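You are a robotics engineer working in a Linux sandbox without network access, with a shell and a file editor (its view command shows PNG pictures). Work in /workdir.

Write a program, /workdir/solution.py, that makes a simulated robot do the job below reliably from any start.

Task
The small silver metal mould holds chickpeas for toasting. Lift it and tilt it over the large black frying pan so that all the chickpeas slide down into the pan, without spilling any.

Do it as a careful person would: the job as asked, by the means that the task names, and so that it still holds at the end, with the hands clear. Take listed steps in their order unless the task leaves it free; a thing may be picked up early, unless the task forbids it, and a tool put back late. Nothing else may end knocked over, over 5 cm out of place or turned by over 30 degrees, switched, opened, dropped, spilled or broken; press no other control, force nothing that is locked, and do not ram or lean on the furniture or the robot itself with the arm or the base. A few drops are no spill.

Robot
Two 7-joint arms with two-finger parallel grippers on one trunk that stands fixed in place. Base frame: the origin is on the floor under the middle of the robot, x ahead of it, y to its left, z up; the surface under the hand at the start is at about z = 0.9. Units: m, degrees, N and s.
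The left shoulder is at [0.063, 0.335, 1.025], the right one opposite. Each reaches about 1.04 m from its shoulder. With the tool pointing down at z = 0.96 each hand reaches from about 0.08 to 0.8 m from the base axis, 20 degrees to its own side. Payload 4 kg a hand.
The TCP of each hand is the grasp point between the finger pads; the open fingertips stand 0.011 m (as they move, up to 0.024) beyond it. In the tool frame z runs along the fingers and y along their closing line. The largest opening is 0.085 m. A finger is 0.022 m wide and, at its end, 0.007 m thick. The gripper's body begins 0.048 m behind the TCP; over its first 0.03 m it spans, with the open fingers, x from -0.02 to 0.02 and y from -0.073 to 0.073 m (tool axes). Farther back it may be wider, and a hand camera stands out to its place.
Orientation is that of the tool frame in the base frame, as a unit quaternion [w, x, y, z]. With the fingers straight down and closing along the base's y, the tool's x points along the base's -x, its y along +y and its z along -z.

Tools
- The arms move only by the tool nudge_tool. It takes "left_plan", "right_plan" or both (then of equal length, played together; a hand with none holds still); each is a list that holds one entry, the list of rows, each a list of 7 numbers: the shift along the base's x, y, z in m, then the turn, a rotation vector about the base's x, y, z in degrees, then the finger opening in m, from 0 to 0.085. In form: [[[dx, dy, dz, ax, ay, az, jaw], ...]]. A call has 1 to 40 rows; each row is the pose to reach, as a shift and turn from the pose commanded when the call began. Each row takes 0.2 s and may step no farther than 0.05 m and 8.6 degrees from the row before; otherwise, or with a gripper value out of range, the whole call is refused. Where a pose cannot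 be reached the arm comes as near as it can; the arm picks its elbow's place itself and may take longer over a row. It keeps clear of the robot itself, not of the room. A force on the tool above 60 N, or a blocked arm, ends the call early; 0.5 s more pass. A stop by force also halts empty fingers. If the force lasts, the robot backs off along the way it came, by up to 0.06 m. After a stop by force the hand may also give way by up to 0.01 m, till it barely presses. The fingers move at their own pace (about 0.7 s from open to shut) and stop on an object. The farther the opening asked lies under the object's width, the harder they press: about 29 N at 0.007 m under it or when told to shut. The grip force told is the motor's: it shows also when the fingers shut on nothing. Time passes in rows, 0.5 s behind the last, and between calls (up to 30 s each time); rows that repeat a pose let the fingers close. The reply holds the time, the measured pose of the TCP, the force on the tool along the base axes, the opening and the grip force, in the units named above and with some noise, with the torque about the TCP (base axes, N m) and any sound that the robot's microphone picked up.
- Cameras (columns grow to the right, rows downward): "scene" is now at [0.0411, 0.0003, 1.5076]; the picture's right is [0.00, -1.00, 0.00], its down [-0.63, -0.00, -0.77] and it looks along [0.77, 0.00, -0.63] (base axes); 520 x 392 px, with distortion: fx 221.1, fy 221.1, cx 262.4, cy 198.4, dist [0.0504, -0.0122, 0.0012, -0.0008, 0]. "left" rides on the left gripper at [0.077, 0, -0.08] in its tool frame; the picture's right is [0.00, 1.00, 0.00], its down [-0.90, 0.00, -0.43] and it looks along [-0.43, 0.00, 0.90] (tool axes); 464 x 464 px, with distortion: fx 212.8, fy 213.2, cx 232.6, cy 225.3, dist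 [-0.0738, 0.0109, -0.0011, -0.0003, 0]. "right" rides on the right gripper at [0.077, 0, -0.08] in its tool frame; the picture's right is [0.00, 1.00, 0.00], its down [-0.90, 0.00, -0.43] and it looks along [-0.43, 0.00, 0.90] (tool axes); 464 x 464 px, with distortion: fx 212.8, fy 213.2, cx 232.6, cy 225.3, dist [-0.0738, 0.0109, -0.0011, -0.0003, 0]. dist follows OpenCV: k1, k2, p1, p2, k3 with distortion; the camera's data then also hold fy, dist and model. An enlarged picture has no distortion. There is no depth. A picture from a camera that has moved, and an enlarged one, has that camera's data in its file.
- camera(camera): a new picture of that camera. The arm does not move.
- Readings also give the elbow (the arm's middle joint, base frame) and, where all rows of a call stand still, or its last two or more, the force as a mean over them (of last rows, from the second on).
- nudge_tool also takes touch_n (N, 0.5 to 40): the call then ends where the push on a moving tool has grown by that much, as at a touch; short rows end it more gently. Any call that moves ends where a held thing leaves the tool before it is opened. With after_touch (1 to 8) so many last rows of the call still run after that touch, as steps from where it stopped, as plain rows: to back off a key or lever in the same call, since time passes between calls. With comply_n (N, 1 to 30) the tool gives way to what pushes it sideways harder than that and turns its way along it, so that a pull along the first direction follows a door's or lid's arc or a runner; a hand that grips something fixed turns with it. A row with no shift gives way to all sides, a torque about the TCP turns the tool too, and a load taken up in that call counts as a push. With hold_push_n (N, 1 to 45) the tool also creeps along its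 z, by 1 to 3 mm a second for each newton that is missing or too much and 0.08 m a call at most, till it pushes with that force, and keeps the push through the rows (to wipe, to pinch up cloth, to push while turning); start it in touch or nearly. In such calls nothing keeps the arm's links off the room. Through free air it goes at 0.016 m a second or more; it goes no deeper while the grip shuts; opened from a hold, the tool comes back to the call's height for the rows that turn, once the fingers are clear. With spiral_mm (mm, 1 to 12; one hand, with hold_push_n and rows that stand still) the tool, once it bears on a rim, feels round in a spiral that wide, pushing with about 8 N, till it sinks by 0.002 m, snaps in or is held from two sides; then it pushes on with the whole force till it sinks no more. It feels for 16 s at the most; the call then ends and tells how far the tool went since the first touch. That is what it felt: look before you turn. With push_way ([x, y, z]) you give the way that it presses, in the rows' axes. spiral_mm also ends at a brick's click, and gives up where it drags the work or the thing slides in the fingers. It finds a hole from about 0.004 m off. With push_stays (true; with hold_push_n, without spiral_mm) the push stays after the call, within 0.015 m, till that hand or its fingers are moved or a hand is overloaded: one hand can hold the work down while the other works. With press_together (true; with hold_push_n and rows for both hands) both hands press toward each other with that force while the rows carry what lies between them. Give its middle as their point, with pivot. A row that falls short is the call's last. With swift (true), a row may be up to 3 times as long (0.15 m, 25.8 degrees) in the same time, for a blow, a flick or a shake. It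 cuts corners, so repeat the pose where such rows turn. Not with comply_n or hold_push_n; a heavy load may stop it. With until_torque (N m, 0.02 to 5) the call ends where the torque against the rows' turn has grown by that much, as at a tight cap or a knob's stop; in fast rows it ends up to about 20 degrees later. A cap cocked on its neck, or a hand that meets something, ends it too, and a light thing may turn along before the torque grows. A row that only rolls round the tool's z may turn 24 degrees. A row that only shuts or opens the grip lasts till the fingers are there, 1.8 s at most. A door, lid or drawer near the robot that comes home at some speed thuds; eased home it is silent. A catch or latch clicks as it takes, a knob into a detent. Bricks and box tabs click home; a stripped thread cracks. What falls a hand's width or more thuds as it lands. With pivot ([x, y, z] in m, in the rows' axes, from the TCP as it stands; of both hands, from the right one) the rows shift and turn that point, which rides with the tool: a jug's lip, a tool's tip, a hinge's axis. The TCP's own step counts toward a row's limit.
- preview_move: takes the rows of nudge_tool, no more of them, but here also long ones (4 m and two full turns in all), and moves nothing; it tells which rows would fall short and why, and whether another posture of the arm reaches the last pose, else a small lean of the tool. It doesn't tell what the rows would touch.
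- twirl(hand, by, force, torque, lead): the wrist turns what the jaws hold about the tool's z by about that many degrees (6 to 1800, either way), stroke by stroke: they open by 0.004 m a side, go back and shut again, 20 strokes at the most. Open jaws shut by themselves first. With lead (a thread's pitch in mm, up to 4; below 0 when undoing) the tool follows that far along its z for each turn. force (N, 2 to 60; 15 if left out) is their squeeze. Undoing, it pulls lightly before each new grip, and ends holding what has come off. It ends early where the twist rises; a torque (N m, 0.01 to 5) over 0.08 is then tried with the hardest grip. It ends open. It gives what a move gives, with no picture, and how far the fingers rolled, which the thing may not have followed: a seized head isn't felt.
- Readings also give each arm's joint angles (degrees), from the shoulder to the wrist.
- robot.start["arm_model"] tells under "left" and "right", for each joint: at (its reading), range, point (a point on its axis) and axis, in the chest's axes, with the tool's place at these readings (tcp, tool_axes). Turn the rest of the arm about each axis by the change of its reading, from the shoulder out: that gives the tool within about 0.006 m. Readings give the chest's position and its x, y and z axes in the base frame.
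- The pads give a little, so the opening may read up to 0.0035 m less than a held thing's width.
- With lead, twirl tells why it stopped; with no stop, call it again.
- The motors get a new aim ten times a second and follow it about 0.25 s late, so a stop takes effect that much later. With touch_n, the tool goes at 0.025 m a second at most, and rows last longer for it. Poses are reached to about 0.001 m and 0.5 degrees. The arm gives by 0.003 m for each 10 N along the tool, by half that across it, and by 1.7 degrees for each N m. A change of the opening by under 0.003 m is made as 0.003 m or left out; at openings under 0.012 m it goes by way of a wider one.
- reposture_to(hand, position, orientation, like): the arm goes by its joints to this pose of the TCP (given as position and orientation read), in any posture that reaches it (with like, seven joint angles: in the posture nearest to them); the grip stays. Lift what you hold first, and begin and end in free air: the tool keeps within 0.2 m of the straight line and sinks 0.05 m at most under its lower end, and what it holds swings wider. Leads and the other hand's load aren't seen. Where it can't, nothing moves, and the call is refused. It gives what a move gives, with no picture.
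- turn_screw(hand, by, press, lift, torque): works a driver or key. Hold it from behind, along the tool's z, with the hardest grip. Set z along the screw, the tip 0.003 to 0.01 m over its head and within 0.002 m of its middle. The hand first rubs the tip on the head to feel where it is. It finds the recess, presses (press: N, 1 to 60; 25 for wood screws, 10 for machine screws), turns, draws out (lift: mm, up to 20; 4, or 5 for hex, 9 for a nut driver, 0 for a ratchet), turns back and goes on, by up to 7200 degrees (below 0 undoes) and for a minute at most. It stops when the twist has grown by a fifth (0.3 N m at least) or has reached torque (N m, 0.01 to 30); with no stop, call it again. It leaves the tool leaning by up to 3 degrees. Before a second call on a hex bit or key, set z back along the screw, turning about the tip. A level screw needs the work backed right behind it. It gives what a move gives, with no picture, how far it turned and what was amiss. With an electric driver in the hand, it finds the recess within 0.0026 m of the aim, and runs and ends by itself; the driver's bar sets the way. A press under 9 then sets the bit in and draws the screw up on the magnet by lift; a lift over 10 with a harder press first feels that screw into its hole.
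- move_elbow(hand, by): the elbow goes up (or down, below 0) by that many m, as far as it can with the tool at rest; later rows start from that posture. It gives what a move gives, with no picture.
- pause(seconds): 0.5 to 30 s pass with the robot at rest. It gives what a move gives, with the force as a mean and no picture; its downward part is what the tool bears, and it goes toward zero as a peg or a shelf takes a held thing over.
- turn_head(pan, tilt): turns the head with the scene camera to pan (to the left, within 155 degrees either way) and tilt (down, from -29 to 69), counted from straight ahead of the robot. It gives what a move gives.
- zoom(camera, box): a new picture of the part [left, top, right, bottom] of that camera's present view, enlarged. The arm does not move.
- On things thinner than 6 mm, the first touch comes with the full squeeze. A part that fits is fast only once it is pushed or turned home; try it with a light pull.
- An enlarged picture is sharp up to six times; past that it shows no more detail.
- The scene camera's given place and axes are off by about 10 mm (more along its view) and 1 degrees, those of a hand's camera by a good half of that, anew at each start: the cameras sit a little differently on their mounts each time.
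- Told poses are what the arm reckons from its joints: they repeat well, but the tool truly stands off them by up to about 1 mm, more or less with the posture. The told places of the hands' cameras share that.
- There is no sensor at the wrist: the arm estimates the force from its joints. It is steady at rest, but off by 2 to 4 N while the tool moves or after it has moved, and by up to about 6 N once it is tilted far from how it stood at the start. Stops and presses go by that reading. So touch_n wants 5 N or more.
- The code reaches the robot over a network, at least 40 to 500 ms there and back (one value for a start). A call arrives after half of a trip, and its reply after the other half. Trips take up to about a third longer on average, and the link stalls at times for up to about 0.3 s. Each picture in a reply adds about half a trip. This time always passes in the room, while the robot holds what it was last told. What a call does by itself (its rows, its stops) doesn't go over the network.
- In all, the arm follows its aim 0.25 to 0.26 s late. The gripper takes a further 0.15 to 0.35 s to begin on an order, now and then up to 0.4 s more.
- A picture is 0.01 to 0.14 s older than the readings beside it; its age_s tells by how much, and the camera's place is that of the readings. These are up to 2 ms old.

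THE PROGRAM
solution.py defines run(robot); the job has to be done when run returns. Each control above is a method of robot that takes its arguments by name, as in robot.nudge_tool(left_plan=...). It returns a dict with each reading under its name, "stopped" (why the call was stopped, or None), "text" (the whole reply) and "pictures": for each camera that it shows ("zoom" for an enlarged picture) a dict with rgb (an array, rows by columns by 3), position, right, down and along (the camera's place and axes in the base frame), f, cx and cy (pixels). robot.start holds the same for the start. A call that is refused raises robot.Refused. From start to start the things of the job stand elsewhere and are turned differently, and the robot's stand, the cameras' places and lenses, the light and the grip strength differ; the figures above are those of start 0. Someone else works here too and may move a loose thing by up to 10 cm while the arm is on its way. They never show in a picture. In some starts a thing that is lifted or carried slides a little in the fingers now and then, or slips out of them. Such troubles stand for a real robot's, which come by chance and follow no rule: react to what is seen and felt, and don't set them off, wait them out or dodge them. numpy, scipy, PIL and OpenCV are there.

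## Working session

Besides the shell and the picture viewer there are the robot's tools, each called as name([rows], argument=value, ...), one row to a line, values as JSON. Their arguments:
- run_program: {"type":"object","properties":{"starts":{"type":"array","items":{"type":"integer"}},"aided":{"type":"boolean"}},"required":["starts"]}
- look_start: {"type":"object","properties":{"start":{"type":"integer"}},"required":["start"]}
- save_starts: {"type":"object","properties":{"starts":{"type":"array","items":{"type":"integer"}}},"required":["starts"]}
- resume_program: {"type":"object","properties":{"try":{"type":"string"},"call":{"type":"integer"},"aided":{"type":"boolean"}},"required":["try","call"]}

Start 0 reads:
time_s: 0.0
left_position: [0.3391, 0.163, 1.2071]
left_orientation: [0.0, 0.0, 1.0, 0.0]
left_ft_force: [0.0, 0.0, 0.0]
left_torque: [0.0, 0.0, 0.0]
left_finger_gap: 0.0853
left_gripper_force: 0.1
left_joint angles: [28.2, 2.7, -2.7, 74.2, 0.1, 103.1, 149.2]
left_elbow: [0.079, 0.3261, 1.4449]
right_position: [0.3632, -0.0982, 1.2066]
right_orientation: [0.0, 0.0, 1.0, 0.0]
right_ft_force: [0.0, 0.0, 0.0]
right_torque: [0.0, 0.0, 0.0]
right_finger_gap: 0.0853
right_gripper_force: 0.1
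right_joint angles: [32.6, 10.8, -6.2, 64.9, 1.2, 104.3, 141.7]
right_elbow: [0.1282, -0.293, 1.4381]
chest position: [0.0001, 0.0001, 1.0247]
chest axes: [[1.0, -0.0002, 0.0], [0.0002, 1.0, 0.0], [0.0, 0.0, 1.0]]
head pan, tilt: [0.2, 39.3]
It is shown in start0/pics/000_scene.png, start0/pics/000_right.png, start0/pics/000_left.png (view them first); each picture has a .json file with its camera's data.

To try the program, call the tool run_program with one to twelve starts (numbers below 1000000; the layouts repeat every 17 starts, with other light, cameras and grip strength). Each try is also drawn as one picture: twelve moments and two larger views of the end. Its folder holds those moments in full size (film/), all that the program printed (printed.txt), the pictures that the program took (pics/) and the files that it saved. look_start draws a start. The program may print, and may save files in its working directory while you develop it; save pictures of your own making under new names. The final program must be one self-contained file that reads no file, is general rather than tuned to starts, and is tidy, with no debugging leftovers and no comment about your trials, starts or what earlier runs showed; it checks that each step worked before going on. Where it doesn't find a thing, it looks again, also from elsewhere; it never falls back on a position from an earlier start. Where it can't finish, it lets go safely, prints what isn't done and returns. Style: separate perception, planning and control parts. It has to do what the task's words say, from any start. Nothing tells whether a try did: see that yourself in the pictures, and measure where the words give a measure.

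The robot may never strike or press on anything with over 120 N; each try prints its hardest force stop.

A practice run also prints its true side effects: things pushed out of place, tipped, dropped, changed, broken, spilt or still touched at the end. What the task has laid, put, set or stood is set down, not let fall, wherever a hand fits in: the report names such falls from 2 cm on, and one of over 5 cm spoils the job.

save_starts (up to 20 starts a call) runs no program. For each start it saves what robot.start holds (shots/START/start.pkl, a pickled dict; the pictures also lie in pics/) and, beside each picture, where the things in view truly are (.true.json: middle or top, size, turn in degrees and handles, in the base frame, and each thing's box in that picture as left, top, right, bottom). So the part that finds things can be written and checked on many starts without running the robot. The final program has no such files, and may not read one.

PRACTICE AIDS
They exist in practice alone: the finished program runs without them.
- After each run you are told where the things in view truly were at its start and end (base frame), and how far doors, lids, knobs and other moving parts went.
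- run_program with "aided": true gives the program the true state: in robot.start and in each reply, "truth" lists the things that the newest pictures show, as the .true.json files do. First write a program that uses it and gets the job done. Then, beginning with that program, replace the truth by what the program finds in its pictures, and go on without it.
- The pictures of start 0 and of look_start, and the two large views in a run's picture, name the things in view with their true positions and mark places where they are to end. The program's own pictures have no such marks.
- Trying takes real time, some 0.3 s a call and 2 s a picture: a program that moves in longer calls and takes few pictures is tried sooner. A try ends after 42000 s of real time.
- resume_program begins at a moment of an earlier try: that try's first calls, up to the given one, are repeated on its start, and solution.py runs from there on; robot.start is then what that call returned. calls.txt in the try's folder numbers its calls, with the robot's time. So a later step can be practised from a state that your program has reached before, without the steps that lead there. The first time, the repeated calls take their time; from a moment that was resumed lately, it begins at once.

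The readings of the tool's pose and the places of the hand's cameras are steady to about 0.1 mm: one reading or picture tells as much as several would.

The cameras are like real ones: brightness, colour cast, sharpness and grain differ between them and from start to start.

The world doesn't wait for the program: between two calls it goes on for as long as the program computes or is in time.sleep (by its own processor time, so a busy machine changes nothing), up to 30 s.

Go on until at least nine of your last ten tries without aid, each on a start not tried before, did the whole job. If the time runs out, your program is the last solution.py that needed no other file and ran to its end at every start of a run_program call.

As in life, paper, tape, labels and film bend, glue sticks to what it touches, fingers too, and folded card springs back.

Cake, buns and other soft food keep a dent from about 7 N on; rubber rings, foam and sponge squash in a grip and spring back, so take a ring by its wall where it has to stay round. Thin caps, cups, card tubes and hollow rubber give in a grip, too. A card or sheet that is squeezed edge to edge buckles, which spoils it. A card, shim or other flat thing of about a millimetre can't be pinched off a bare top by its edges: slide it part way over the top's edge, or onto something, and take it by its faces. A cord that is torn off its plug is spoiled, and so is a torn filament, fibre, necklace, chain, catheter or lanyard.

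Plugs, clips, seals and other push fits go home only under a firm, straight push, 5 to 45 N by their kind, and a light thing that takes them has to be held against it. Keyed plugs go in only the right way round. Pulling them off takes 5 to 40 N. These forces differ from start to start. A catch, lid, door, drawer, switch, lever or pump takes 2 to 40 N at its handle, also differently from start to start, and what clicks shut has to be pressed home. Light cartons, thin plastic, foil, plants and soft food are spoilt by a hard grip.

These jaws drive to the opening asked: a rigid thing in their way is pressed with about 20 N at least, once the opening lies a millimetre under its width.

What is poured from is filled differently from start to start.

```bash
cd /workdir; ls -laR . | head -50; cat start0/pics/*.json; nproc; free -g; python3 -c "import cv2, scipy, numpy; print(cv2.__version__, scipy.__version__, numpy.__version__)"
```

```text
.:
total 16
drwxr-xr-x  4 agent agent 4096 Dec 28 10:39 .
drwxr-xr-x 22 root  root  4096 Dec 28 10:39 ..
drwxr-xr-x  2 agent agent 4096 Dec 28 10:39 pics
drwxr-xr-x  3 agent agent 4096 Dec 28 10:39 start0

./pics:
total 8
drwxr-xr-x 2 agent agent 4096 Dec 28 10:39 .
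drwxr-xr-x 4 agent agent 4096 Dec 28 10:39 ..

./start0:
total 12
drwxr-xr-x 3 agent agent 4096 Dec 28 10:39 .
drwxr-xr-x 4 agent agent 4096 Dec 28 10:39 ..
drwxr-xr-x 2 agent agent 4096 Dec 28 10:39 pics

./start0/pics:
total 876
drwxr-xr-x 2 agent agent   4096 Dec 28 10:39 .
drwxr-xr-x 3 agent agent   4096 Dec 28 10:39 ..
-rw-r--r-- 1 agent agent    276 Jan  1  1970 000_left.json
-rw-r--r-- 1 agent agent 288392 Jan  1  1970 000_left.png
-rw-r--r-- 1 agent agent    278 Jan  1  1970 000_right.json
-rw-r--r-- 1 agent agent 307111 Jan  1  1970 000_right.png
-rw-r--r-- 1 agent agent    272 Jan  1  1970 000_scene.json
-rw-r--r-- 1 agent agent 277083 Jan  1  1970 000_scene.png
{"position": [0.2626, 0.1626, 1.2879], "right": [0.0002, 1.0, -0.0013], "down": [0.9029, 0.0003, 0.4298], "along": [0.4298, -0.0013, -0.9029], "f": 212.8, "cx": 232.6, "cy": 225.3, "fy": 213.2, "dist": [-0.0738, 0.0109, -0.0011, -0.0003, 0], "model": "radial", "age_s": 0.053}{"position": [0.2863, -0.0989, 1.2865], "right": [-0.0001, 1.0, -0.0006], "down": [0.9031, 0.0004, 0.4296], "along": [0.4296, -0.0005, -0.9031], "f": 212.8, "cx": 232.6, "cy": 225.3, "fy": 213.2, "dist": [-0.0738, 0.0109, -0.0011, -0.0003, 0], "model": "radial", "age_s": 0.051}{"position": [0.0411, 0.0003, 1.5076], "right": [0.0029, -1.0, 0.0], "down": [-0.6332, -0.0018, -0.774], "along": [0.774, 0.0023, -0.6332], "f": 221.1, "cx": 262.4, "cy": 198.4, "fy": 221.1, "dist": [0.0504, -0.0122, 0.0012, -0.0008, 0], "model": "radial", "age_s": 0.024}2
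               total        used        free      shared  buff/cache   available
Mem:               3           0           3           0           0           3
Swap:              0           0           0
4.12.0 1.16.1 2.3.5
```

View /workdir/start0/pics/000_scene.png

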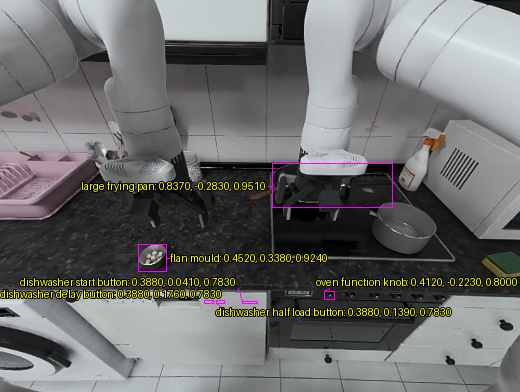

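View /workdir/start0/pics/000_right.png

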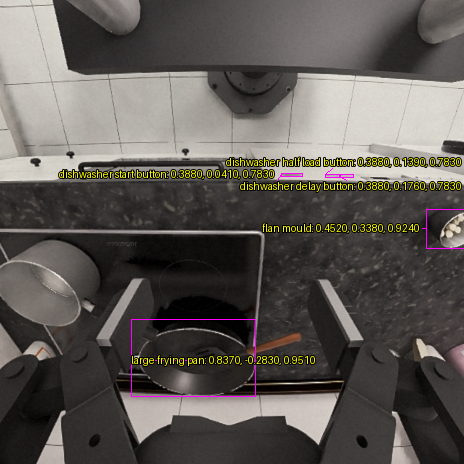

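View /workdir/start0/pics/000_left.png

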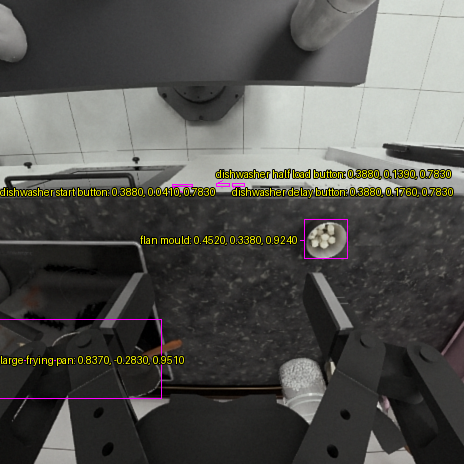

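save_starts(starts=[0,1,2,3,4,5,6,7,8,9,10,11,12,13,14,15,16])

```text
shots/0: start.pkl, pics/000_scene.true.json, pics/000_right.true.json, pics/000_left.true.json
shots/1: start.pkl, pics/000_scene.true.json, pics/000_right.true.json, pics/000_left.true.json
shots/2: start.pkl, pics/000_scene.true.json, pics/000_right.true.json, pics/000_left.true.json
shots/3: start.pkl, pics/000_scene.true.json, pics/000_right.true.json, pics/000_left.true.json
shots/4: start.pkl, pics/000_scene.true.json, pics/000_right.true.json, pics/000_left.true.json
shots/5: start.pkl, pics/000_scene.true.json, pics/000_right.true.json, pics/000_left.true.json
shots/6: start.pkl, pics/000_scene.true.json, pics/000_right.true.json, pics/000_left.true.json
shots/7: start.pkl, pics/000_scene.true.json, pics/000_right.true.json, pics/000_left.true.json
shots/8: start.pkl, pics/000_scene.true.json, pics/000_right.true.json, pics/000_left.true.json
shots/9: start.pkl, pics/000_scene.true.json, pics/000_right.true.json, pics/000_left.true.json
shots/10: start.pkl, pics/000_scene.true.json, pics/000_right.true.json, pics/000_left.true.json
shots/11: start.pkl, pics/000_scene.true.json, pics/000_right.true.json, pics/000_left.true.json
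shots/12: start.pkl, pics/000_scene.true.json, pics/000_right.true.json, pics/000_left.true.json
shots/13: start.pkl, pics/000_scene.true.json, pics/000_right.true.json, pics/000_left.true.json
shots/14: start.pkl, pics/000_scene.true.json, pics/000_right.true.json, pics/000_left.true.json
shots/15: start.pkl, pics/000_scene.true.json, pics/000_right.true.json, pics/000_left.true.json
shots/16: start.pkl, pics/000_scene.true.json, pics/000_right.true.json, pics/000_left.true.json
```

```bash
cd /workdir; ls -R shots/0; cat shots/0/pics/000_scene.true.json; echo; python3 -c "
import pickle
d=pickle.load(open('shots/0/start.pkl','rb'))
for k,v in d.items():
    if k=='pictures':
        for c,p in v.items(): print(c,{a:(b if a!='rgb' else b.shape) for a,b in p.items()})
    else: print(k,':',v)
"
```

```text
shots/0:
pics
start.pkl

shots/0/pics:
000_left.json
000_left.png
000_left.true.json
000_right.json
000_right.png
000_right.true.json
000_scene.json
000_scene.png
000_scene.true.json
{"time_s": 0.0, "things": [{"name": "flan mould", "centre": [0.452, 0.338, 0.924], "size": [0.076, 0.066, 0.049], "yaw": -121.0, "tilt": 0, "foot_top_z": [0.9, 0.949], "box": [138, 244, 166, 271]}, {"name": "large frying pan", "centre": [0.837, -0.283, 0.951], "size": [0.496, 0.296, 0.091], "yaw": -98.0, "tilt": 0, "foot_top_z": [0.905, 0.996], "handles": [[0.813, -0.452, 0.973]], "box": [272, 163, 392, 207]}, {"name": "dishwasher delay button", "centre": [0.388, 0.176, 0.783], "handles": [[0.386, 0.176, 0.783]], "moves": "slides", "axis": [1.0, 0.0, 0.0], "now": -0.0, "shut_open": [0.0, 0.002], "box": [204, 300, 213, 303]}, {"name": "dishwasher half load button", "centre": [0.388, 0.139, 0.783], "handles": [[0.386, 0.139, 0.783]], "moves": "slides", "axis": [1.0, 0.0, 0.0], "now": -0.0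, "shut_open": [0.0, 0.002], "box": [216, 300, 224, 303]}, {"name": "oven function knob", "centre": [0.412, -0.223, 0.8], "handles": [[0.408, -0.223, 0.8]], "moves": "turns", "axis": [1.0, 0.0, 0.0], "pivot": [0.422, -0.223, 0.8], "now": 0.0, "shut_open": [0.0, 180.0], "box": [324, 291, 334, 299]}, {"name": "dishwasher start button", "centre": [0.388, 0.041, 0.783], "handles": [[0.386, 0.041, 0.783]], "moves": "slides", "axis": [1.0, 0.0, 0.0], "now": -0.0, "shut_open": [0.0, 0.002], "box": [242, 301, 257, 303]}]}
stopped : None
text : time_s: 0.0
left_position: [0.3391, 0.163, 1.2071]
left_orientation: [0.0, 0.0, 1.0, 0.0]
left_ft_force: [0.0, 0.0, 0.0]
left_torque: [0.0, 0.0, 0.0]
left_finger_gap: 0.0853
left_gripper_force: 0.1
left_joint angles: [28.2, 2.7, -2.7, 74.2, 0.1, 103.1, 149.2]
left_elbow: [0.079, 0.3261, 1.4449]
right_position: [0.3632, -0.0982, 1.2066]
right_orientation: [0.0, 0.0, 1.0, 0.0]
right_ft_force: [0.0, 0.0, 0.0]
right_torque: [0.0, 0.0, 0.0]
right_finger_gap: 0.0853
right_gripper_force: 0.1
right_joint angles: [32.6, 10.8, -6.2, 64.9, 1.2, 104.3, 141.7]
right_elbow: [0.1282, -0.293, 1.4381]
chest position: [0.0001, 0.0001, 1.0247]
chest axes: [[1.0, -0.0002, 0.0], [0.0002, 1.0, 0.0], [0.0, 0.0, 1.0]]
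head pan, tilt: [0.2, 39.3]
time_s : 0.0
left_position : [0.3391, 0.163, 1.2071]
left_orientation : [0.0, 0.0, 1.0, 0.0]
left_ft_force : [0.0, 0.0, 0.0]
left_torque : [0.0, 0.0, 0.0]
left_finger_gap : 0.0853
left_gripper_force : 0.1
left_joint angles : [28.2, 2.7, -2.7, 74.2, 0.1, 103.1, 149.2]
left_elbow : [0.079, 0.3261, 1.4449]
right_position : [0.3632, -0.0982, 1.2066]
right_orientation : [0.0, 0.0, 1.0, 0.0]
right_ft_force : [0.0, 0.0, 0.0]
right_torque : [0.0, 0.0, 0.0]
right_finger_gap : 0.0853
right_gripper_force : 0.1
right_joint angles : [32.6, 10.8, -6.2, 64.9, 1.2, 104.3, 141.7]
right_elbow : [0.1282, -0.293, 1.4381]
chest position : [0.0001, 0.0001, 1.0247]
chest axes : [[1.0, -0.0002, 0.0], [0.0002, 1.0, 0.0], [0.0, 0.0, 1.0]]
head pan, tilt : [0.2, 39.3]
scene {'position': array([4.1100e-02, 3.0000e-04, 1.5076e+00]), 'right': array([ 0.0029, -1.    ,  0.    ]), 'down': array([-0.6332, -0.0018, -0.774 ]), 'along': array([ 0.774 ,  0.0023, -0.6332]), 'f': 221.1, 'cx': 262.4, 'cy': 198.4, 'fy': 221.1, 'dist': array([ 0.0504, -0.0122,  0.0012, -0.0008,  0.    ]), 'model': 'radial', 'age_s': 0.024, 'rgb': (392, 520, 3)}
right {'position': array([ 0.2863, -0.0989,  1.2865]), 'right': array([-1.e-04,  1.e+00, -6.e-04]), 'down': array([9.031e-01, 4.000e-04, 4.296e-01]), 'along': array([ 4.296e-01, -5.000e-04, -9.031e-01]), 'f': 212.8, 'cx': 232.6, 'cy': 225.3, 'fy': 213.2, 'dist': array([-0.0738,  0.0109, -0.0011, -0.0003,  0.    ]), 'model': 'radial', 'age_s': 0.051, 'rgb': (464, 464, 3)}
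left {'position': array([0.2626, 0.1626, 1.2879]), 'right': array([ 2.0e-04,  1.0e+00, -1.3e-03]), 'down': array([9.029e-01, 3.000e-04, 4.298e-01]), 'along': array([ 0.4298, -0.0013, -0.9029]), 'f': 212.8, 'cx': 232.6, 'cy': 225.3, 'fy': 213.2, 'dist': array([-0.0738,  0.0109, -0.0011, -0.0003,  0.    ]), 'model': 'radial', 'age_s': 0.053, 'rgb': (464, 464, 3)}
arm_model : {'left': {'at': [28.19, 2.65, -2.66, 74.21, 0.13, 103.14, 149.2], 'range': [[-175.0, 175.0], [-126.0, 126.0], [-175.0, 175.0], [2.0, 145.0], [-175.0, 175.0], [-117.0, 117.0], [-175.0, 175.0]], 'point': [[0.06, 0.33, -0.1284], [0.0625, 0.3347, 0.0], [0.0741, 0.3358, 0.2102], [0.0794, 0.3257, 0.4203], [0.2505, 0.2163, 0.4677], [0.339, 0.1633, 0.4918], [0.3389, 0.1631, 0.3244]], 'axis': [[0.0, 0.0, -1.0], [0.4724, 0.8814, 0.0], [0.0408, -0.0218, 0.9989], [0.5127, 0.8586, -0.0021], [0.8363, -0.4988, 0.2274], [0.5122, 0.8588, 0.0], [0.0001, -0.0001, -1.0]], 'slides': [False, False, False, False, False, False, False], 'tcp': [0.3389, 0.1631, 0.1823], 'tool_axes': [[-1.0, 0.0002, -0.0001], [0.0002, 1.0, -0.0001], [0.0001, -0.0001, -1.0]]}, 'right': {'at': [32.56, 10.76, -6.17, 64.94, 1.16, 104.33, 141.68], 'range': [[-175.0, 175.0], [-126.0, 126.0], [-175.0, 175.0], [2.0, 145.0], [-175.0, 175.0], [-117.0, 117.0], [-175.0, 175.0]], 'point': [[0.06, -0.33, -0.1284], [0.0629, -0.3345, 0.0], [0.0994, -0.3188, 0.2067], [0.1285, -0.2927, 0.4135], [0.283, -0.1625, 0.4653], [0.3634, -0.0987, 0.4916], [0.3633, -0.0984, 0.3241]], 'axis': [[0.0, 0.0, 1.0], [-0.5381, 0.8429, 0.0], [-0.1573, -0.1004, -0.9824], [-0.624, 0.7811, 0.0201], [-0.76, -0.6008, -0.248], [-0.6202, 0.7844, 0.0005], [-0.0002, -0.0008, 1.0]], 'slides': [False, False, False, False, False, False, False], 'tcp': [0.3633, -0.0983, 0.1821], 'tool_axes': [[-1.0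, -0.0002, -0.0002], [-0.0002, 1.0, 0.0008], [0.0002, 0.0008, -1.0]]}}
```

```bash
cd /workdir; python3 -c "
import json,glob,pickle
for s in range(17):
    seen={}
    for c in ['scene','left','right']:
        for t in json.load(open(f'shots/{s}/pics/000_{c}.true.json'))['things']:
            seen[t['name']]=t
    d=pickle.load(open(f'shots/{s}/start.pkl','rb'))
    print(s,d['left_position'],d['right_position'],d['head pan, tilt'],d['chest position'], d['pictures']['scene']['f'])
    for n,t in seen.items():
        if 'moves' in t: continue
        print('   ',n,t['centre'],t['size'],t['yaw'],t.get('foot_top_z'),t.get('handles'))
"
python3 -c "
from PIL import Image
for k,rng in enumerate([range(0,6),range(6,12),range(12,17)]):
    W=Image.new('RGB',(520*3,392*2))
    for i,s in enumerate(rng):
        W.paste(Image.open(f'/workdir/shots/{s}/pics/000_scene.png'),((i%3)*520,(i//3)*392))
    W.save(f'/tmp/sc{k}.png')
"
```

```text
0 [0.3391, 0.163, 1.2071] [0.3632, -0.0982, 1.2066] [0.2, 39.3] [0.0001, 0.0001, 1.0247] 221.1
    flan mould [0.452, 0.338, 0.924] [0.076, 0.066, 0.049] -121.0 [0.9, 0.949] None
    large frying pan [0.837, -0.283, 0.951] [0.496, 0.296, 0.091] -98.0 [0.905, 0.996] [[0.813, -0.452, 0.973]]
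1 [0.3014, 0.2247, 1.2464] [0.3695, -0.0687, 1.2071] [1.6, 34.6] [-0.0001, 0.0, 1.0247] 237.1
    flan mould [0.481, 0.423, 0.924] [0.076, 0.066, 0.049] 116.0 [0.9, 0.949] None
    large frying pan [0.787, -0.233, 0.951] [0.496, 0.296, 0.091] -98.0 [0.905, 0.996] [[0.763, -0.401, 0.973]]
    saucepan [0.551, -0.352, 0.967] [0.332, 0.166, 0.124] 75.0 [0.905, 1.029] [[0.577, -0.255, 1.006]]
2 [0.3226, 0.1934, 1.2069] [0.3581, -0.116, 1.2066] [0.3, 32.2] [0.0, 0.0001, 1.0249] 229.6
    flan mould [0.526, 0.39, 0.924] [0.076, 0.066, 0.049] -162.0 [0.9, 0.949] None
    large frying pan [0.787, -0.283, 0.951] [0.496, 0.296, 0.091] -98.0 [0.905, 0.996] [[0.763, -0.452, 0.973]]
3 [0.3559, 0.1193, 1.2068] [0.34, -0.1599, 1.2064] [-15.0, 45.9] [0.0001, -0.0001, 1.0248] 226.7
    flan mould [0.44, 0.217, 0.924] [0.076, 0.066, 0.049] -99.0 [0.9, 0.949] None
    large frying pan [0.837, -0.283, 0.951] [0.496, 0.296, 0.091] -98.0 [0.905, 0.996] [[0.813, -0.452, 0.973]]
4 [0.3666, 0.084, 1.2071] [0.3157, -0.2044, 1.2067] [-13.5, 44.3] [-0.0002, -0.0001, 1.0249] 260.5
    flan mould [0.492, -0.028, 0.924] [0.076, 0.066, 0.049] -156.0 [0.9, 0.949] None
    large frying pan [0.787, -0.333, 0.951] [0.496, 0.296, 0.091] -98.0 [0.905, 0.996] [[0.763, -0.501, 0.973]]
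    saucepan [0.551, -0.452, 0.967] [0.332, 0.166, 0.124] 75.0 [0.905, 1.029] [[0.577, -0.355, 1.006]]
5 [0.3274, 0.1838, 1.2403] [0.3633, -0.1016, 1.2068] [-1.9, 47.9] [-0.0, 0.0001, 1.0247] 235.1
    flan mould [0.497, 0.347, 0.924] [0.076, 0.066, 0.049] 130.0 [0.9, 0.949] None
    large frying pan [0.787, -0.283, 0.951] [0.496, 0.296, 0.091] -98.0 [0.905, 0.996] [[0.763, -0.452, 0.973]]
6 [0.3428, 0.1543, 1.2067] [0.3455, -0.1481, 1.2285] [-3.8, 40.1] [0.0001, -0.0, 1.0249] 199.4
    flan mould [0.579, 0.17, 0.924] [0.076, 0.066, 0.049] 20.0 [0.9, 0.949] None
    large frying pan [0.737, -0.283, 0.951] [0.496, 0.296, 0.091] -98.0 [0.905, 0.996] [[0.713, -0.452, 0.973]]
    saucepan [0.501, -0.402, 0.967] [0.332, 0.166, 0.124] 75.0 [0.905, 1.029] [[0.527, -0.305, 1.006]]
7 [0.3354, 0.171, 1.2357] [0.3462, -0.146, 1.2076] [-19.1, 45.7] [-0.0001, 0.0, 1.0248] 241.3
    flan mould [0.692, 0.176, 0.924] [0.076, 0.066, 0.049] 137.0 [0.9, 0.949] None
    large frying pan [0.787, -0.283, 0.951] [0.496, 0.296, 0.091] -98.0 [0.905, 0.996] [[0.763, -0.452, 0.973]]
    saucepan [0.551, -0.402, 0.967] [0.332, 0.166, 0.124] 75.0 [0.905, 1.029] [[0.577, -0.305, 1.006]]
8 [0.3385, 0.1628, 1.2069] [0.3319, -0.1769, 1.2071] [-15.8, 48.1] [-0.0001, 0.0001, 1.0248] 239.8
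    flan mould [0.33, 0.142, 0.924] [0.076, 0.066, 0.049] -46.0 [0.9, 0.949] None
    large frying pan [0.737, -0.233, 0.951] [0.496, 0.296, 0.091] -98.0 [0.905, 0.996] [[0.713, -0.401, 0.973]]
    saucepan [0.501, -0.352, 0.967] [0.332, 0.166, 0.124] 75.0 [0.905, 1.029] [[0.527, -0.255, 1.006]]
9 [0.3016, 0.2249, 1.2412] [0.3727, -0.0527, 1.2068] [-3.8, 48.7] [-0.0001, -0.0, 1.0247] 206.7
    flan mould [0.396, 0.364, 0.924] [0.076, 0.066, 0.049] -136.0 [0.9, 0.949] None
    large frying pan [0.787, -0.233, 0.951] [0.496, 0.296, 0.091] -98.0 [0.905, 0.996] [[0.763, -0.402, 0.973]]
10 [0.3085, 0.5772, 1.2073] [0.3397, -0.1618, 1.2072] [-13.8, 40.4] [0.0001, -0.0001, 1.0248] 223.0
    flan mould [0.756, 0.235, 0.924] [0.076, 0.066, 0.049] -147.0 [0.9, 0.949] None
    large frying pan [0.837, -0.283, 0.951] [0.496, 0.296, 0.091] -98.0 [0.905, 0.996] [[0.813, -0.452, 0.973]]
11 [0.3446, 0.1516, 1.2376] [0.3282, -0.1838, 1.2403] [-22.5, 45.4] [-0.0001, 0.0001, 1.0248] 230.6
    flan mould [0.61, 0.135, 0.924] [0.076, 0.066, 0.049] 4.0 [0.9, 0.949] None
    large frying pan [0.787, -0.283, 0.951] [0.496, 0.296, 0.091] -98.0 [0.905, 0.996] [[0.763, -0.452, 0.973]]
    saucepan [0.551, -0.402, 0.967] [0.332, 0.166, 0.124] 75.0 [0.905, 1.029] [[0.577, -0.305, 1.006]]
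12 [0.3509, 0.1343, 1.2068] [0.3592, -0.1093, 1.2072] [-5.0, 50.3] [0.0001, -0.0001, 1.0249] 238.1
    flan mould [0.366, 0.209, 0.924] [0.076, 0.066, 0.049] 148.0 [0.9, 0.949] None
    large frying pan [0.787, -0.283, 0.951] [0.496, 0.296, 0.091] -98.0 [0.905, 0.996] [[0.763, -0.452, 0.973]]
13 [0.3389, 0.163, 1.2071] [0.335, -0.1717, 1.207] [-7.9, 44.3] [-0.0001, -0.0, 1.0249] 265.1
    flan mould [0.362, 0.253, 0.924] [0.076, 0.066, 0.049] 85.0 [0.9, 0.949] None
    large frying pan [0.787, -0.333, 0.951] [0.496, 0.296, 0.091] -98.0 [0.905, 0.996] [[0.763, -0.502, 0.973]]
14 [0.3402, 0.1607, 1.2068] [0.3358, -0.1695, 1.207] [-7.8, 36.1] [-0.0001, 0.0, 1.0249] 257.4
    flan mould [0.646, 0.161, 0.924] [0.076, 0.066, 0.049] -115.0 [0.9, 0.949] None
    large frying pan [0.837, -0.333, 0.951] [0.496, 0.296, 0.091] -98.0 [0.905, 0.996] [[0.813, -0.501, 0.973]]
15 [0.2979, 0.5871, 1.2073] [0.3626, -0.1006, 1.2067] [-2.2, 44.1] [0.0, 0.0001, 1.0247] 222.7
    flan mould [0.689, 0.301, 0.924] [0.076, 0.066, 0.049] -13.0 [0.9, 0.949] None
    large frying pan [0.787, -0.283, 0.951] [0.496, 0.296, 0.091] -98.0 [0.905, 0.996] [[0.763, -0.452, 0.973]]
16 [0.2941, 0.5906, 1.2068] [0.3584, -0.1145, 1.2071] [-6.5, 28.2] [0.0001, 0.0001, 1.0249] 209.6
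    flan mould [0.659, 0.317, 0.924] [0.076, 0.066, 0.049] -168.0 [0.9, 0.949] None
    large frying pan [0.837, -0.283, 0.951] [0.496, 0.296, 0.091] -98.0 [0.905, 0.996] [[0.813, -0.452, 0.973]]
```

View /tmp/sc0.png

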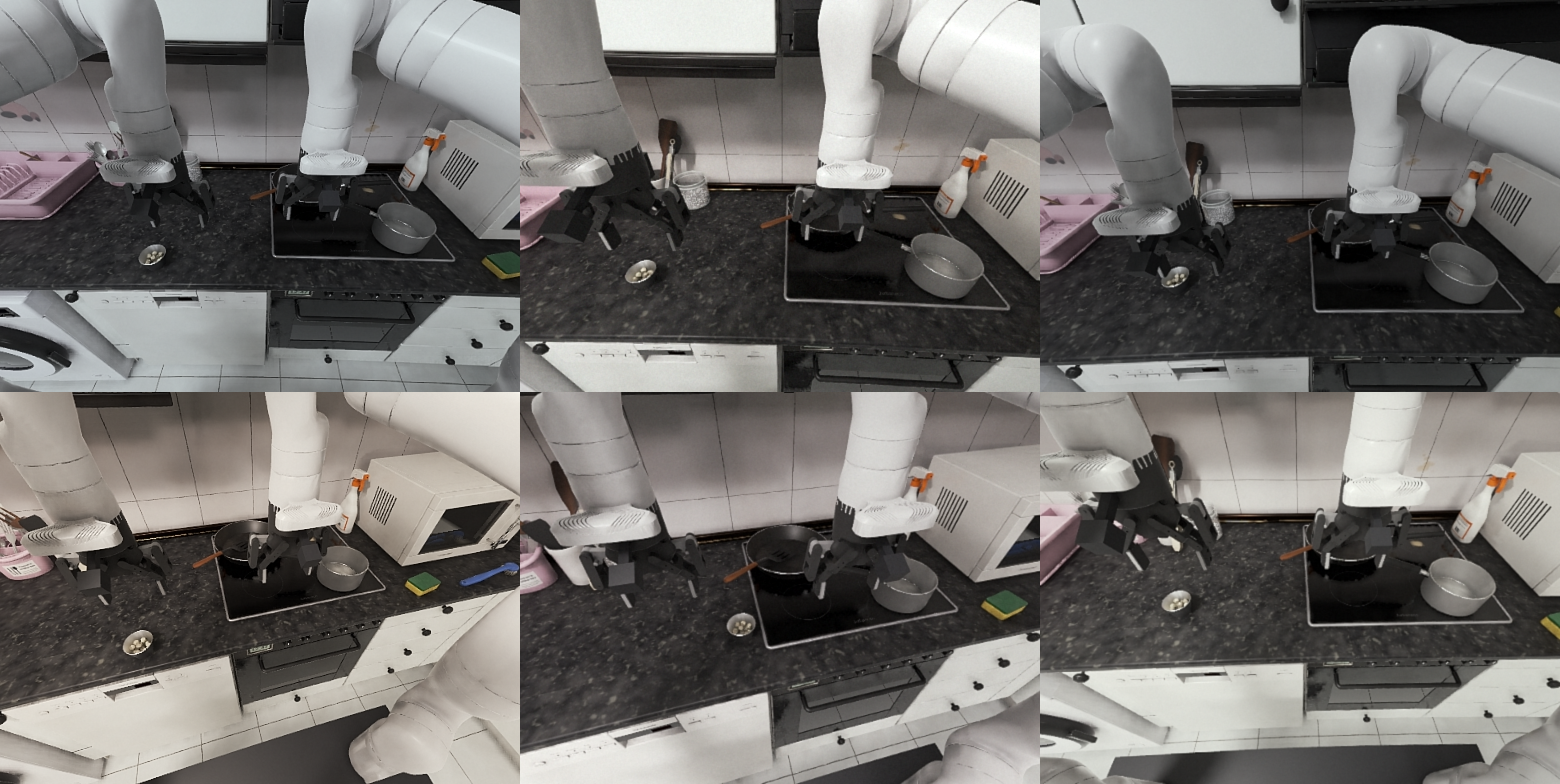

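View /tmp/sc1.png

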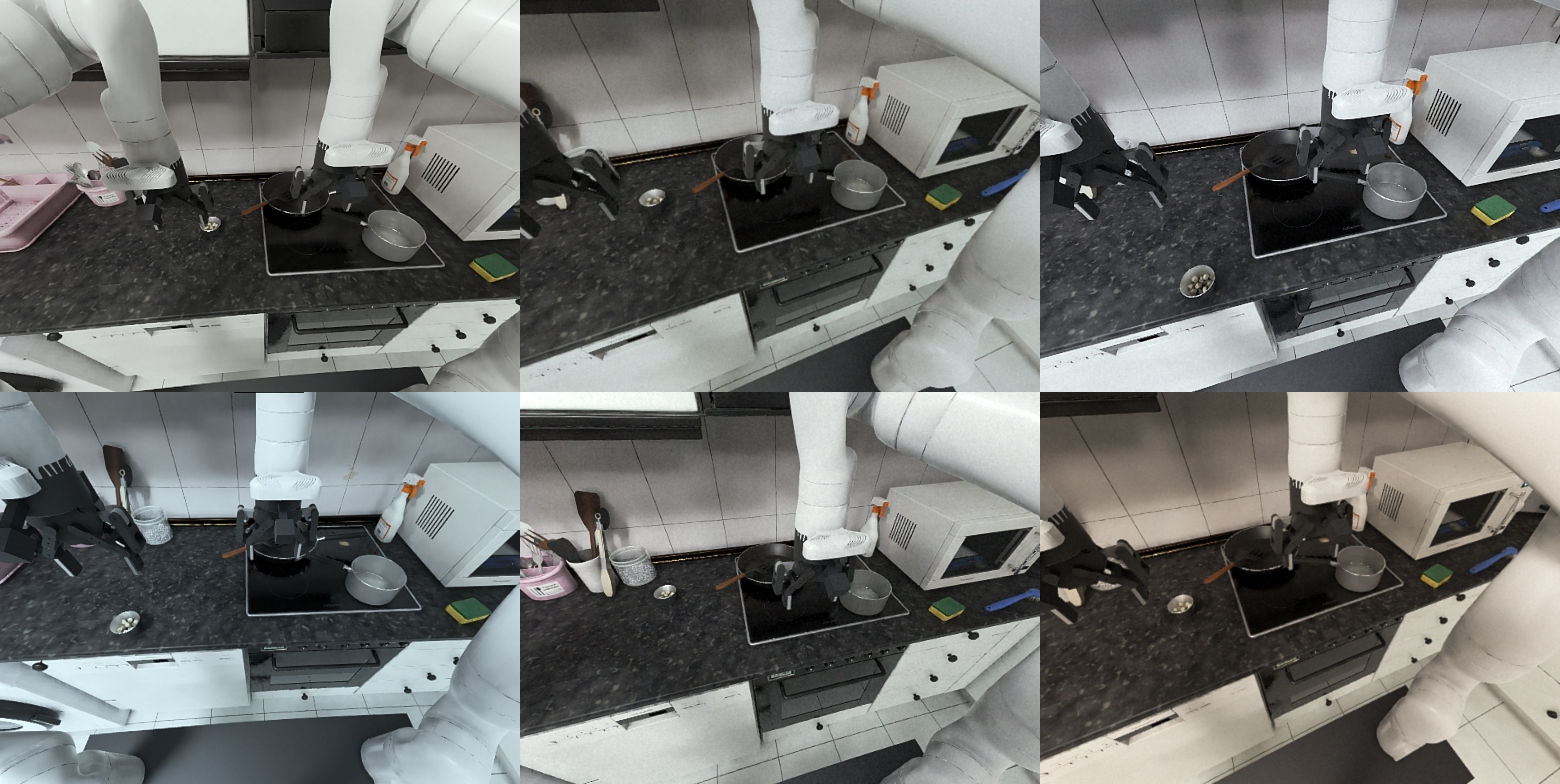

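View /tmp/sc2.png

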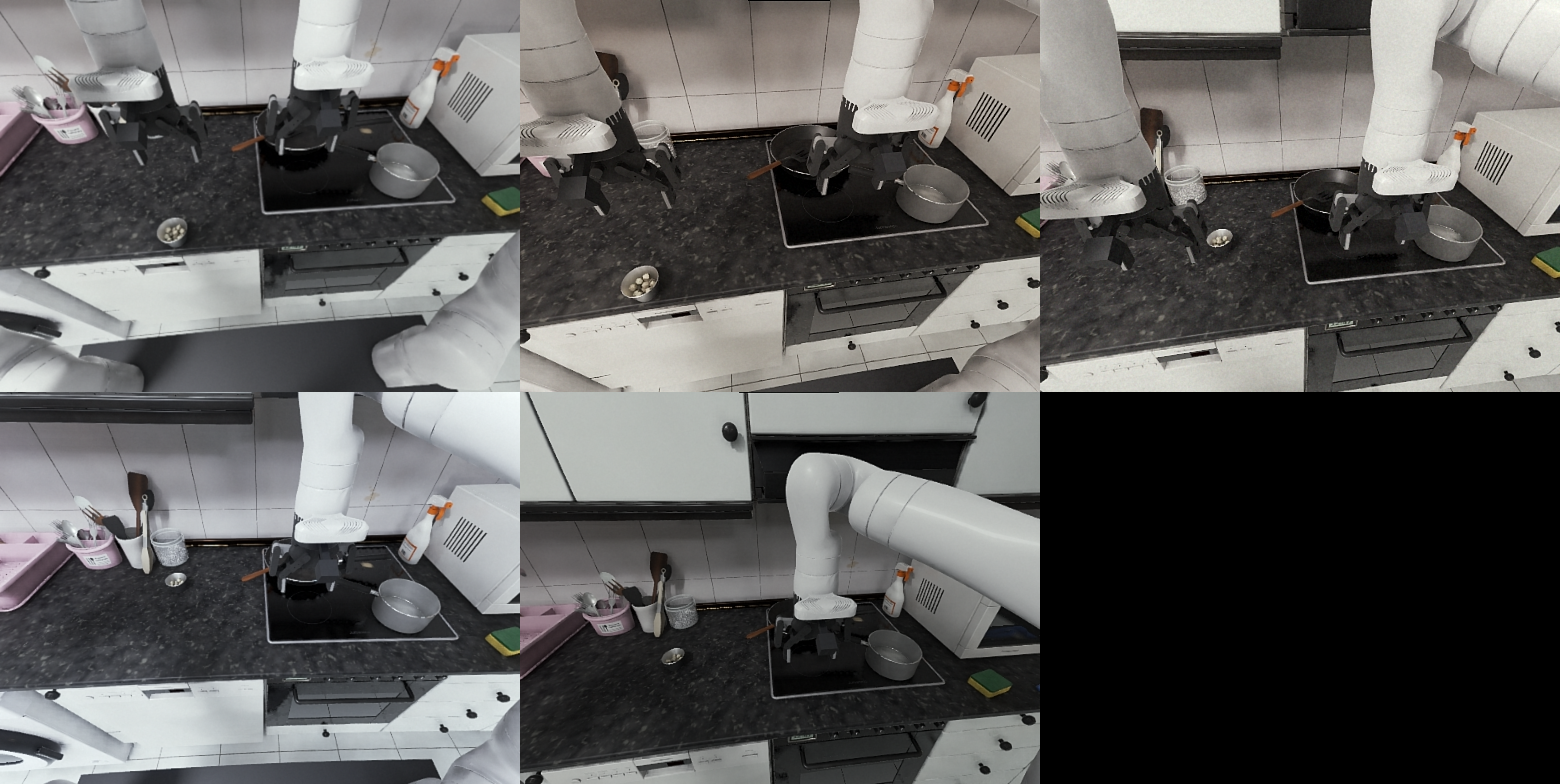

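```bash
mkdir -p /workdir/dev; cd /workdir; cat > dev/base.py <<'EOF'
import numpy as np, pickle
from scipy.spatial.transform import Rotation as Rot
def rot_of(q): return Rot.from_quat([q[1],q[2],q[3],q[0]]).as_matrix()
def quat_of(R):
    x,y,z,w=Rot.from_matrix(R).as_quat(); return [float(w),float(x),float(y),float(z)]
def tool(yaw,pitch,roll=0):
    """z points along heading yaw, pitch below horizontal; roll 0: camera on top"""
    y,p=np.radians([yaw,pitch])
    z=np.array([np.cos(y)*np.cos(p),np.sin(y)*np.cos(p),-np.sin(p)])
    x=np.array([np.cos(y)*np.sin(p),np.sin(y)*np.sin(p),np.cos(p)])
    R=np.column_stack([x,np.cross(z,x),z])
    return R@Rot.from_euler('z',roll,degrees=True).as_matrix()
class Dev:
    def __init__(s,robot):
        s.r=robot; s.last=robot.start; s.n=0
        s.cmd={h:(np.array(robot.start[h+'_position']),rot_of(robot.start[h+'_orientation'])) for h in('left','right')}
        s.jaw={'left':.085,'right':.085}
    def go(s,h,p,R,jaw=None,step=0.04,turn=7,**kw):
        p0,R0=s.cmd[h]; p=np.array(p,float)
        if jaw is not None: s.jaw[h]=jaw
        rv=Rot.from_matrix(R@R0.T).as_rotvec()
        n=int(max(1,np.ceil(np.linalg.norm(p-p0)/step),np.ceil(np.degrees(np.linalg.norm(rv))/turn)))
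        rows=[[*map(float,(p-p0)*k/n),*map(float,np.degrees(rv)*k/n),s.jaw[h]] for k in range(1,n+1)]
        s.last=s.r.nudge_tool(**{h+'_plan':[rows]},**kw); s.cmd[h]=(p,R)
        print('go',h,np.round(p,3),s.last[h+'_position'],s.last[h+'_joint angles'],s.last['stopped'])
        return s.last
    def save(s,name,rep):
        pickle.dump(rep,open(name+'.pkl','wb'))
EOF
cat dev/base.py > solution.py; cat >> solution.py <<'EOF'
def run(robot):
    d=Dev(robot)
    T={t['name']:t for t in robot.start['truth']} if isinstance(robot.start['truth'],list) else robot.start['truth']
    print(T)
    m=np.array(T['flan mould']['centre']); pan=np.array(T['large frying pan']['centre'])+[0.014,0.1,0]
    r=d.go('left',m+[0.03,0,0.12],tool(0,90,180)); print(r['text']); print(list(r['pictures']))
    r=robot.camera(camera='left'); d.save('m0',r); print(r['text'])
    r=robot.zoom(camera='left',box=[150,150,310,310]); d.save('m0z',r); print(r['text'], {k:v for k,v in r['pictures']['zoom'].items() if k!='rgb'})
    r=d.go('right',pan+[-0.2,-0.05,0.25],tool(10,60,180))
    r=robot.camera(camera='right'); d.save('p0',r)
    r=robot.preview_move(left_plan=[[[0.6,-0.5,0,0,0,0,0.085]]]); print(r)
    r=d.go('right',[0.35,-0.55,1.25],tool(0,90,180))
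    r=robot.camera(camera='scene'); d.save('s0',r)
    r=robot.zoom(camera='scene',box=[240,140,400,240]); d.save('s0z',r)
    r=robot.turn_head(pan=-12,tilt=35); print(r['text']); print(list(r['pictures']))
    r=robot.reposture_to(hand='left',position=[float(v) for v in m+[-0.08,0.05,0.12]],orientation=quat_of(tool(-30,35,0))); print(r['text'])
    r=robot.camera(camera='left'); d.save('m1',r)
    r=robot.zoom(camera='left',box=[150,180,310,340]); d.save('m1z',r)
    r=robot.camera(camera='scene'); d.save('s1',r)
EOF
```

```text
(no output)
```

run_program(starts=[0], aided=true)

```text
start 0: the program ran to its end; ended at 18 s after 14 calls; force stops 0; side effects: none; picture: runs/002_start0/film.png
truly, at the start (base frame, m): flan mould middle [0.452, 0.338, 0.924], turned -121.0 degrees; large frying pan middle [0.837, -0.283, 0.951], turned -98.0 degrees; dishwasher delay button middle [0.388, 0.176, 0.783], slid to -0.0 (shut 0.0, open 0.002); dishwasher half load button middle [0.388, 0.139, 0.783], slid to -0.0 (shut 0.0, open 0.002); oven function knob middle [0.412, -0.223, 0.8], turned to 0.0 degrees (shut 0.0, open 180.0); dishwasher start button middle [0.388, 0.041, 0.783], slid to -0.0 (shut 0.0, open 0.002)
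truly, at the end (base frame, m): flan mould middle [0.452, 0.338, 0.924], turned -121.0 degrees; large frying pan middle [0.837, -0.283, 0.951], turned -98.0 degrees; dishwasher quick button middle [0.388, 0.373, 0.783], slid to -0.0 (shut 0.0, open 0.002); dishwasher intensive button middle [0.388, 0.405, 0.783], slid to -0.0 (shut 0.0, open 0.002); dishwasher auto button middle [0.388, 0.437, 0.783], slid to -0.0 (shut 0.0, open 0.002); dishwasher eco button middle [0.388, 0.469, 0.783], slid to -0.0 (shut 0.0, open 0.002); dishwasher power button middle [0.388, 0.513, 0.783], slid to -0.0 (shut 0.0, open 0.002); dishwasher delay button middle [0.388, 0.176, 0.783], slid to -0.0 (shut 0.0, open 0.002); dishwasher half load button middle [0.388, 0.139, 0.783], slid to -0.0 (shut 0.0, open 0.002); saucepan middle [0.601, -0.402, 0.967], turned 75.0 degrees; hood light button middle [0.7, -0.521, 1.506], slid to -0.0 (shut 0.0, open 0.002); sponge middle [0.46, -0.75, 0.916]; hood fan slider middle [0.696, -0.409, 1.506], slid to 0.0 (shut 0.0, open 0.045); dishwasher start button middle [0.388, 0.041, 0.783], slid to -0.0 (shut 0.0, open 0.002); back right ring knob middle [0.412, -0.511, 0.8], turned to 0.0 degrees (shut 0.0, open 240.0); back left ring knob middle [0.412, -0.442, 0.8], turned to 0.0 degrees (shut 0.0, open 240.0)
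truly, parts that move: dishwasher delay button slides from 0 (shut) to 2 (open) mm: -0 at the start, -0 to -0 on the way, -0 at the end; dishwasher half load button slides from 0 (shut) to 2 (open) mm: -0 at the start, -0 to -0 on the way, -0 at the end; oven function knob turns from 0 (shut) to 180 (open) degrees: 0 at the start, 0 to 0 on the way, 0 at the end; dishwasher start button slides from 0 (shut) to 2 (open) mm: -0 at the start, -0 to -0 on the way, -0 at the end; dishwasher quick button slides from 0 (shut) to 2 (open) mm: -0 at the start, -0 to -0 on the way, -0 at the end; dishwasher intensive button slides from 0 (shut) to 2 (open) mm: -0 at the start, -0 to -0 on the way, -0 at the end; dishwasher auto button slides from 0 (shut) to 2 (open) mm: -0 at the start, -0 to -0 on the way, -0 at the end; dishwasher eco button slides from 0 (shut) to 2 (open) mm: -0 at the start, -0 to -0 on the way, -0 at the end
.783]], 'moves': 'slides', 'axis': [1.0, 0.0, 0.0], 'now': -0.0, 'shut_open': [0.0, 0.002]}, {'name': 'grease filter flap', 'centre': [0.86, -0.321, 1.473], 'handles': [[0.753, -0.321, 1.461]], 'moves': 'turns', 'axis': [0.0, -1.0, 0.0], 'pivot': [0.974, -0.321, 1.472], 'now': 0.0, 'shut_open': [0.0, 75.0]}, {'name': 'dishwasher start button', 'centre': [0.388, 0.041, 0.783], 'handles': [[0.386, 0.041, 0.783]], 'moves': 'slides', 'axis': [1.0, 0.0, 0.0], 'now': -0.0, 'shut_open': [0.0, 0.002]}, {'name': 'tongs arm', 'centre': [0.876, 0.439, 0.996], 'handles': [[0.907, 0.432, 1.051]], 'moves': 'turns', 'axis': [0.26, 0.97, -0.02], 'pivot': [0.966, 0.417, 1.137], 'now': 0.2, 'shut_open': [0.0, 18.0]}, {'name': 'kitchen tongs', 'centre': [0.904, 0.432, 1.02], 'size': [0.275, 0.034, 0.018], 'yaw': 167.0, 'tilt': 60, 'foot_top_z': [0.897, 1.144]}], 'pictures':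 {}}
go right [ 0.35 -0.55  1.25] [0.3875, -0.5099, 1.2434] [-76.1, 32.0, -101.6, 59.6, 37.4, 117.1, 175.5] None
time_s: 11.9
left_position: [0.4816, 0.3378, 1.0438]
left_orientation: [0.0, 0.0, 1.0, 0.0]
left_ft_force: [-0.7, 0.7, -0.4]
left_torque: [-0.15, -0.14, 0.06]
left_finger_gap: 0.0853
left_gripper_force: 0.0
left_joint angles: [-16.0, 17.4, -20.1, 87.3, 6.1, 76.3, 175.3]
left_elbow: [0.178, 0.3699, 1.4272]
right_position: [0.3877, -0.5098, 1.2432]
right_orientation: [0.036, -0.011, 0.999, 0.003]
right_ft_force: [2.0, 1.3, 0.3]
right_torque: [-0.02, 0.29, 0.05]
right_finger_gap: 0.0853
right_gripper_force: 0.1
right_joint angles: [-75.8, 32.0, -101.4, 59.5, 37.5, 117.2, 175.6]
right_elbow: [0.101, -0.5439, 1.385]
chest position: [0.0001, 0.0001, 1.0247]
chest axes: [[1.0, 0.0, 0.0], [0.0, 1.0, 0.0], [0.0, 0.0, 1.0]]
head pan, tilt: [-11.9, 35.0]
[]
time_s: 16.4
left_position: [0.372, 0.3879, 1.044]
left_orientation: [0.12, 0.857, -0.231, 0.444]
left_ft_force: [-1.8, -0.2, -1.8]
left_torque: [-0.22, -0.34, 0.19]
left_finger_gap: 0.0853
left_gripper_force: 0.0
left_joint angles: [-53.9, -2.4, 9.3, 137.5, -61.4, 67.7, 130.4]
left_elbow: [0.0462, 0.3201, 1.4451]
right_position: [0.3877, -0.5098, 1.2432]
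right_orientation: [0.036, -0.011, 0.999, 0.003]
right_ft_force: [0.7, -0.6, 0.5]
right_torque: [0.24, 0.11, 0.04]
right_finger_gap: 0.0853
right_gripper_force: 0.0
right_joint angles: [-75.8, 32.0, -101.4, 59.5, 37.5, 117.2, 175.6]
right_elbow: [0.101, -0.5439, 1.385]
chest position: [0.0001, 0.0001, 1.0247]
chest axes: [[1.0, 0.0, 0.0], [0.0, 1.0, 0.0], [0.0, 0.0, 1.0]]
head pan, tilt: [-11.9, 35.0]
```

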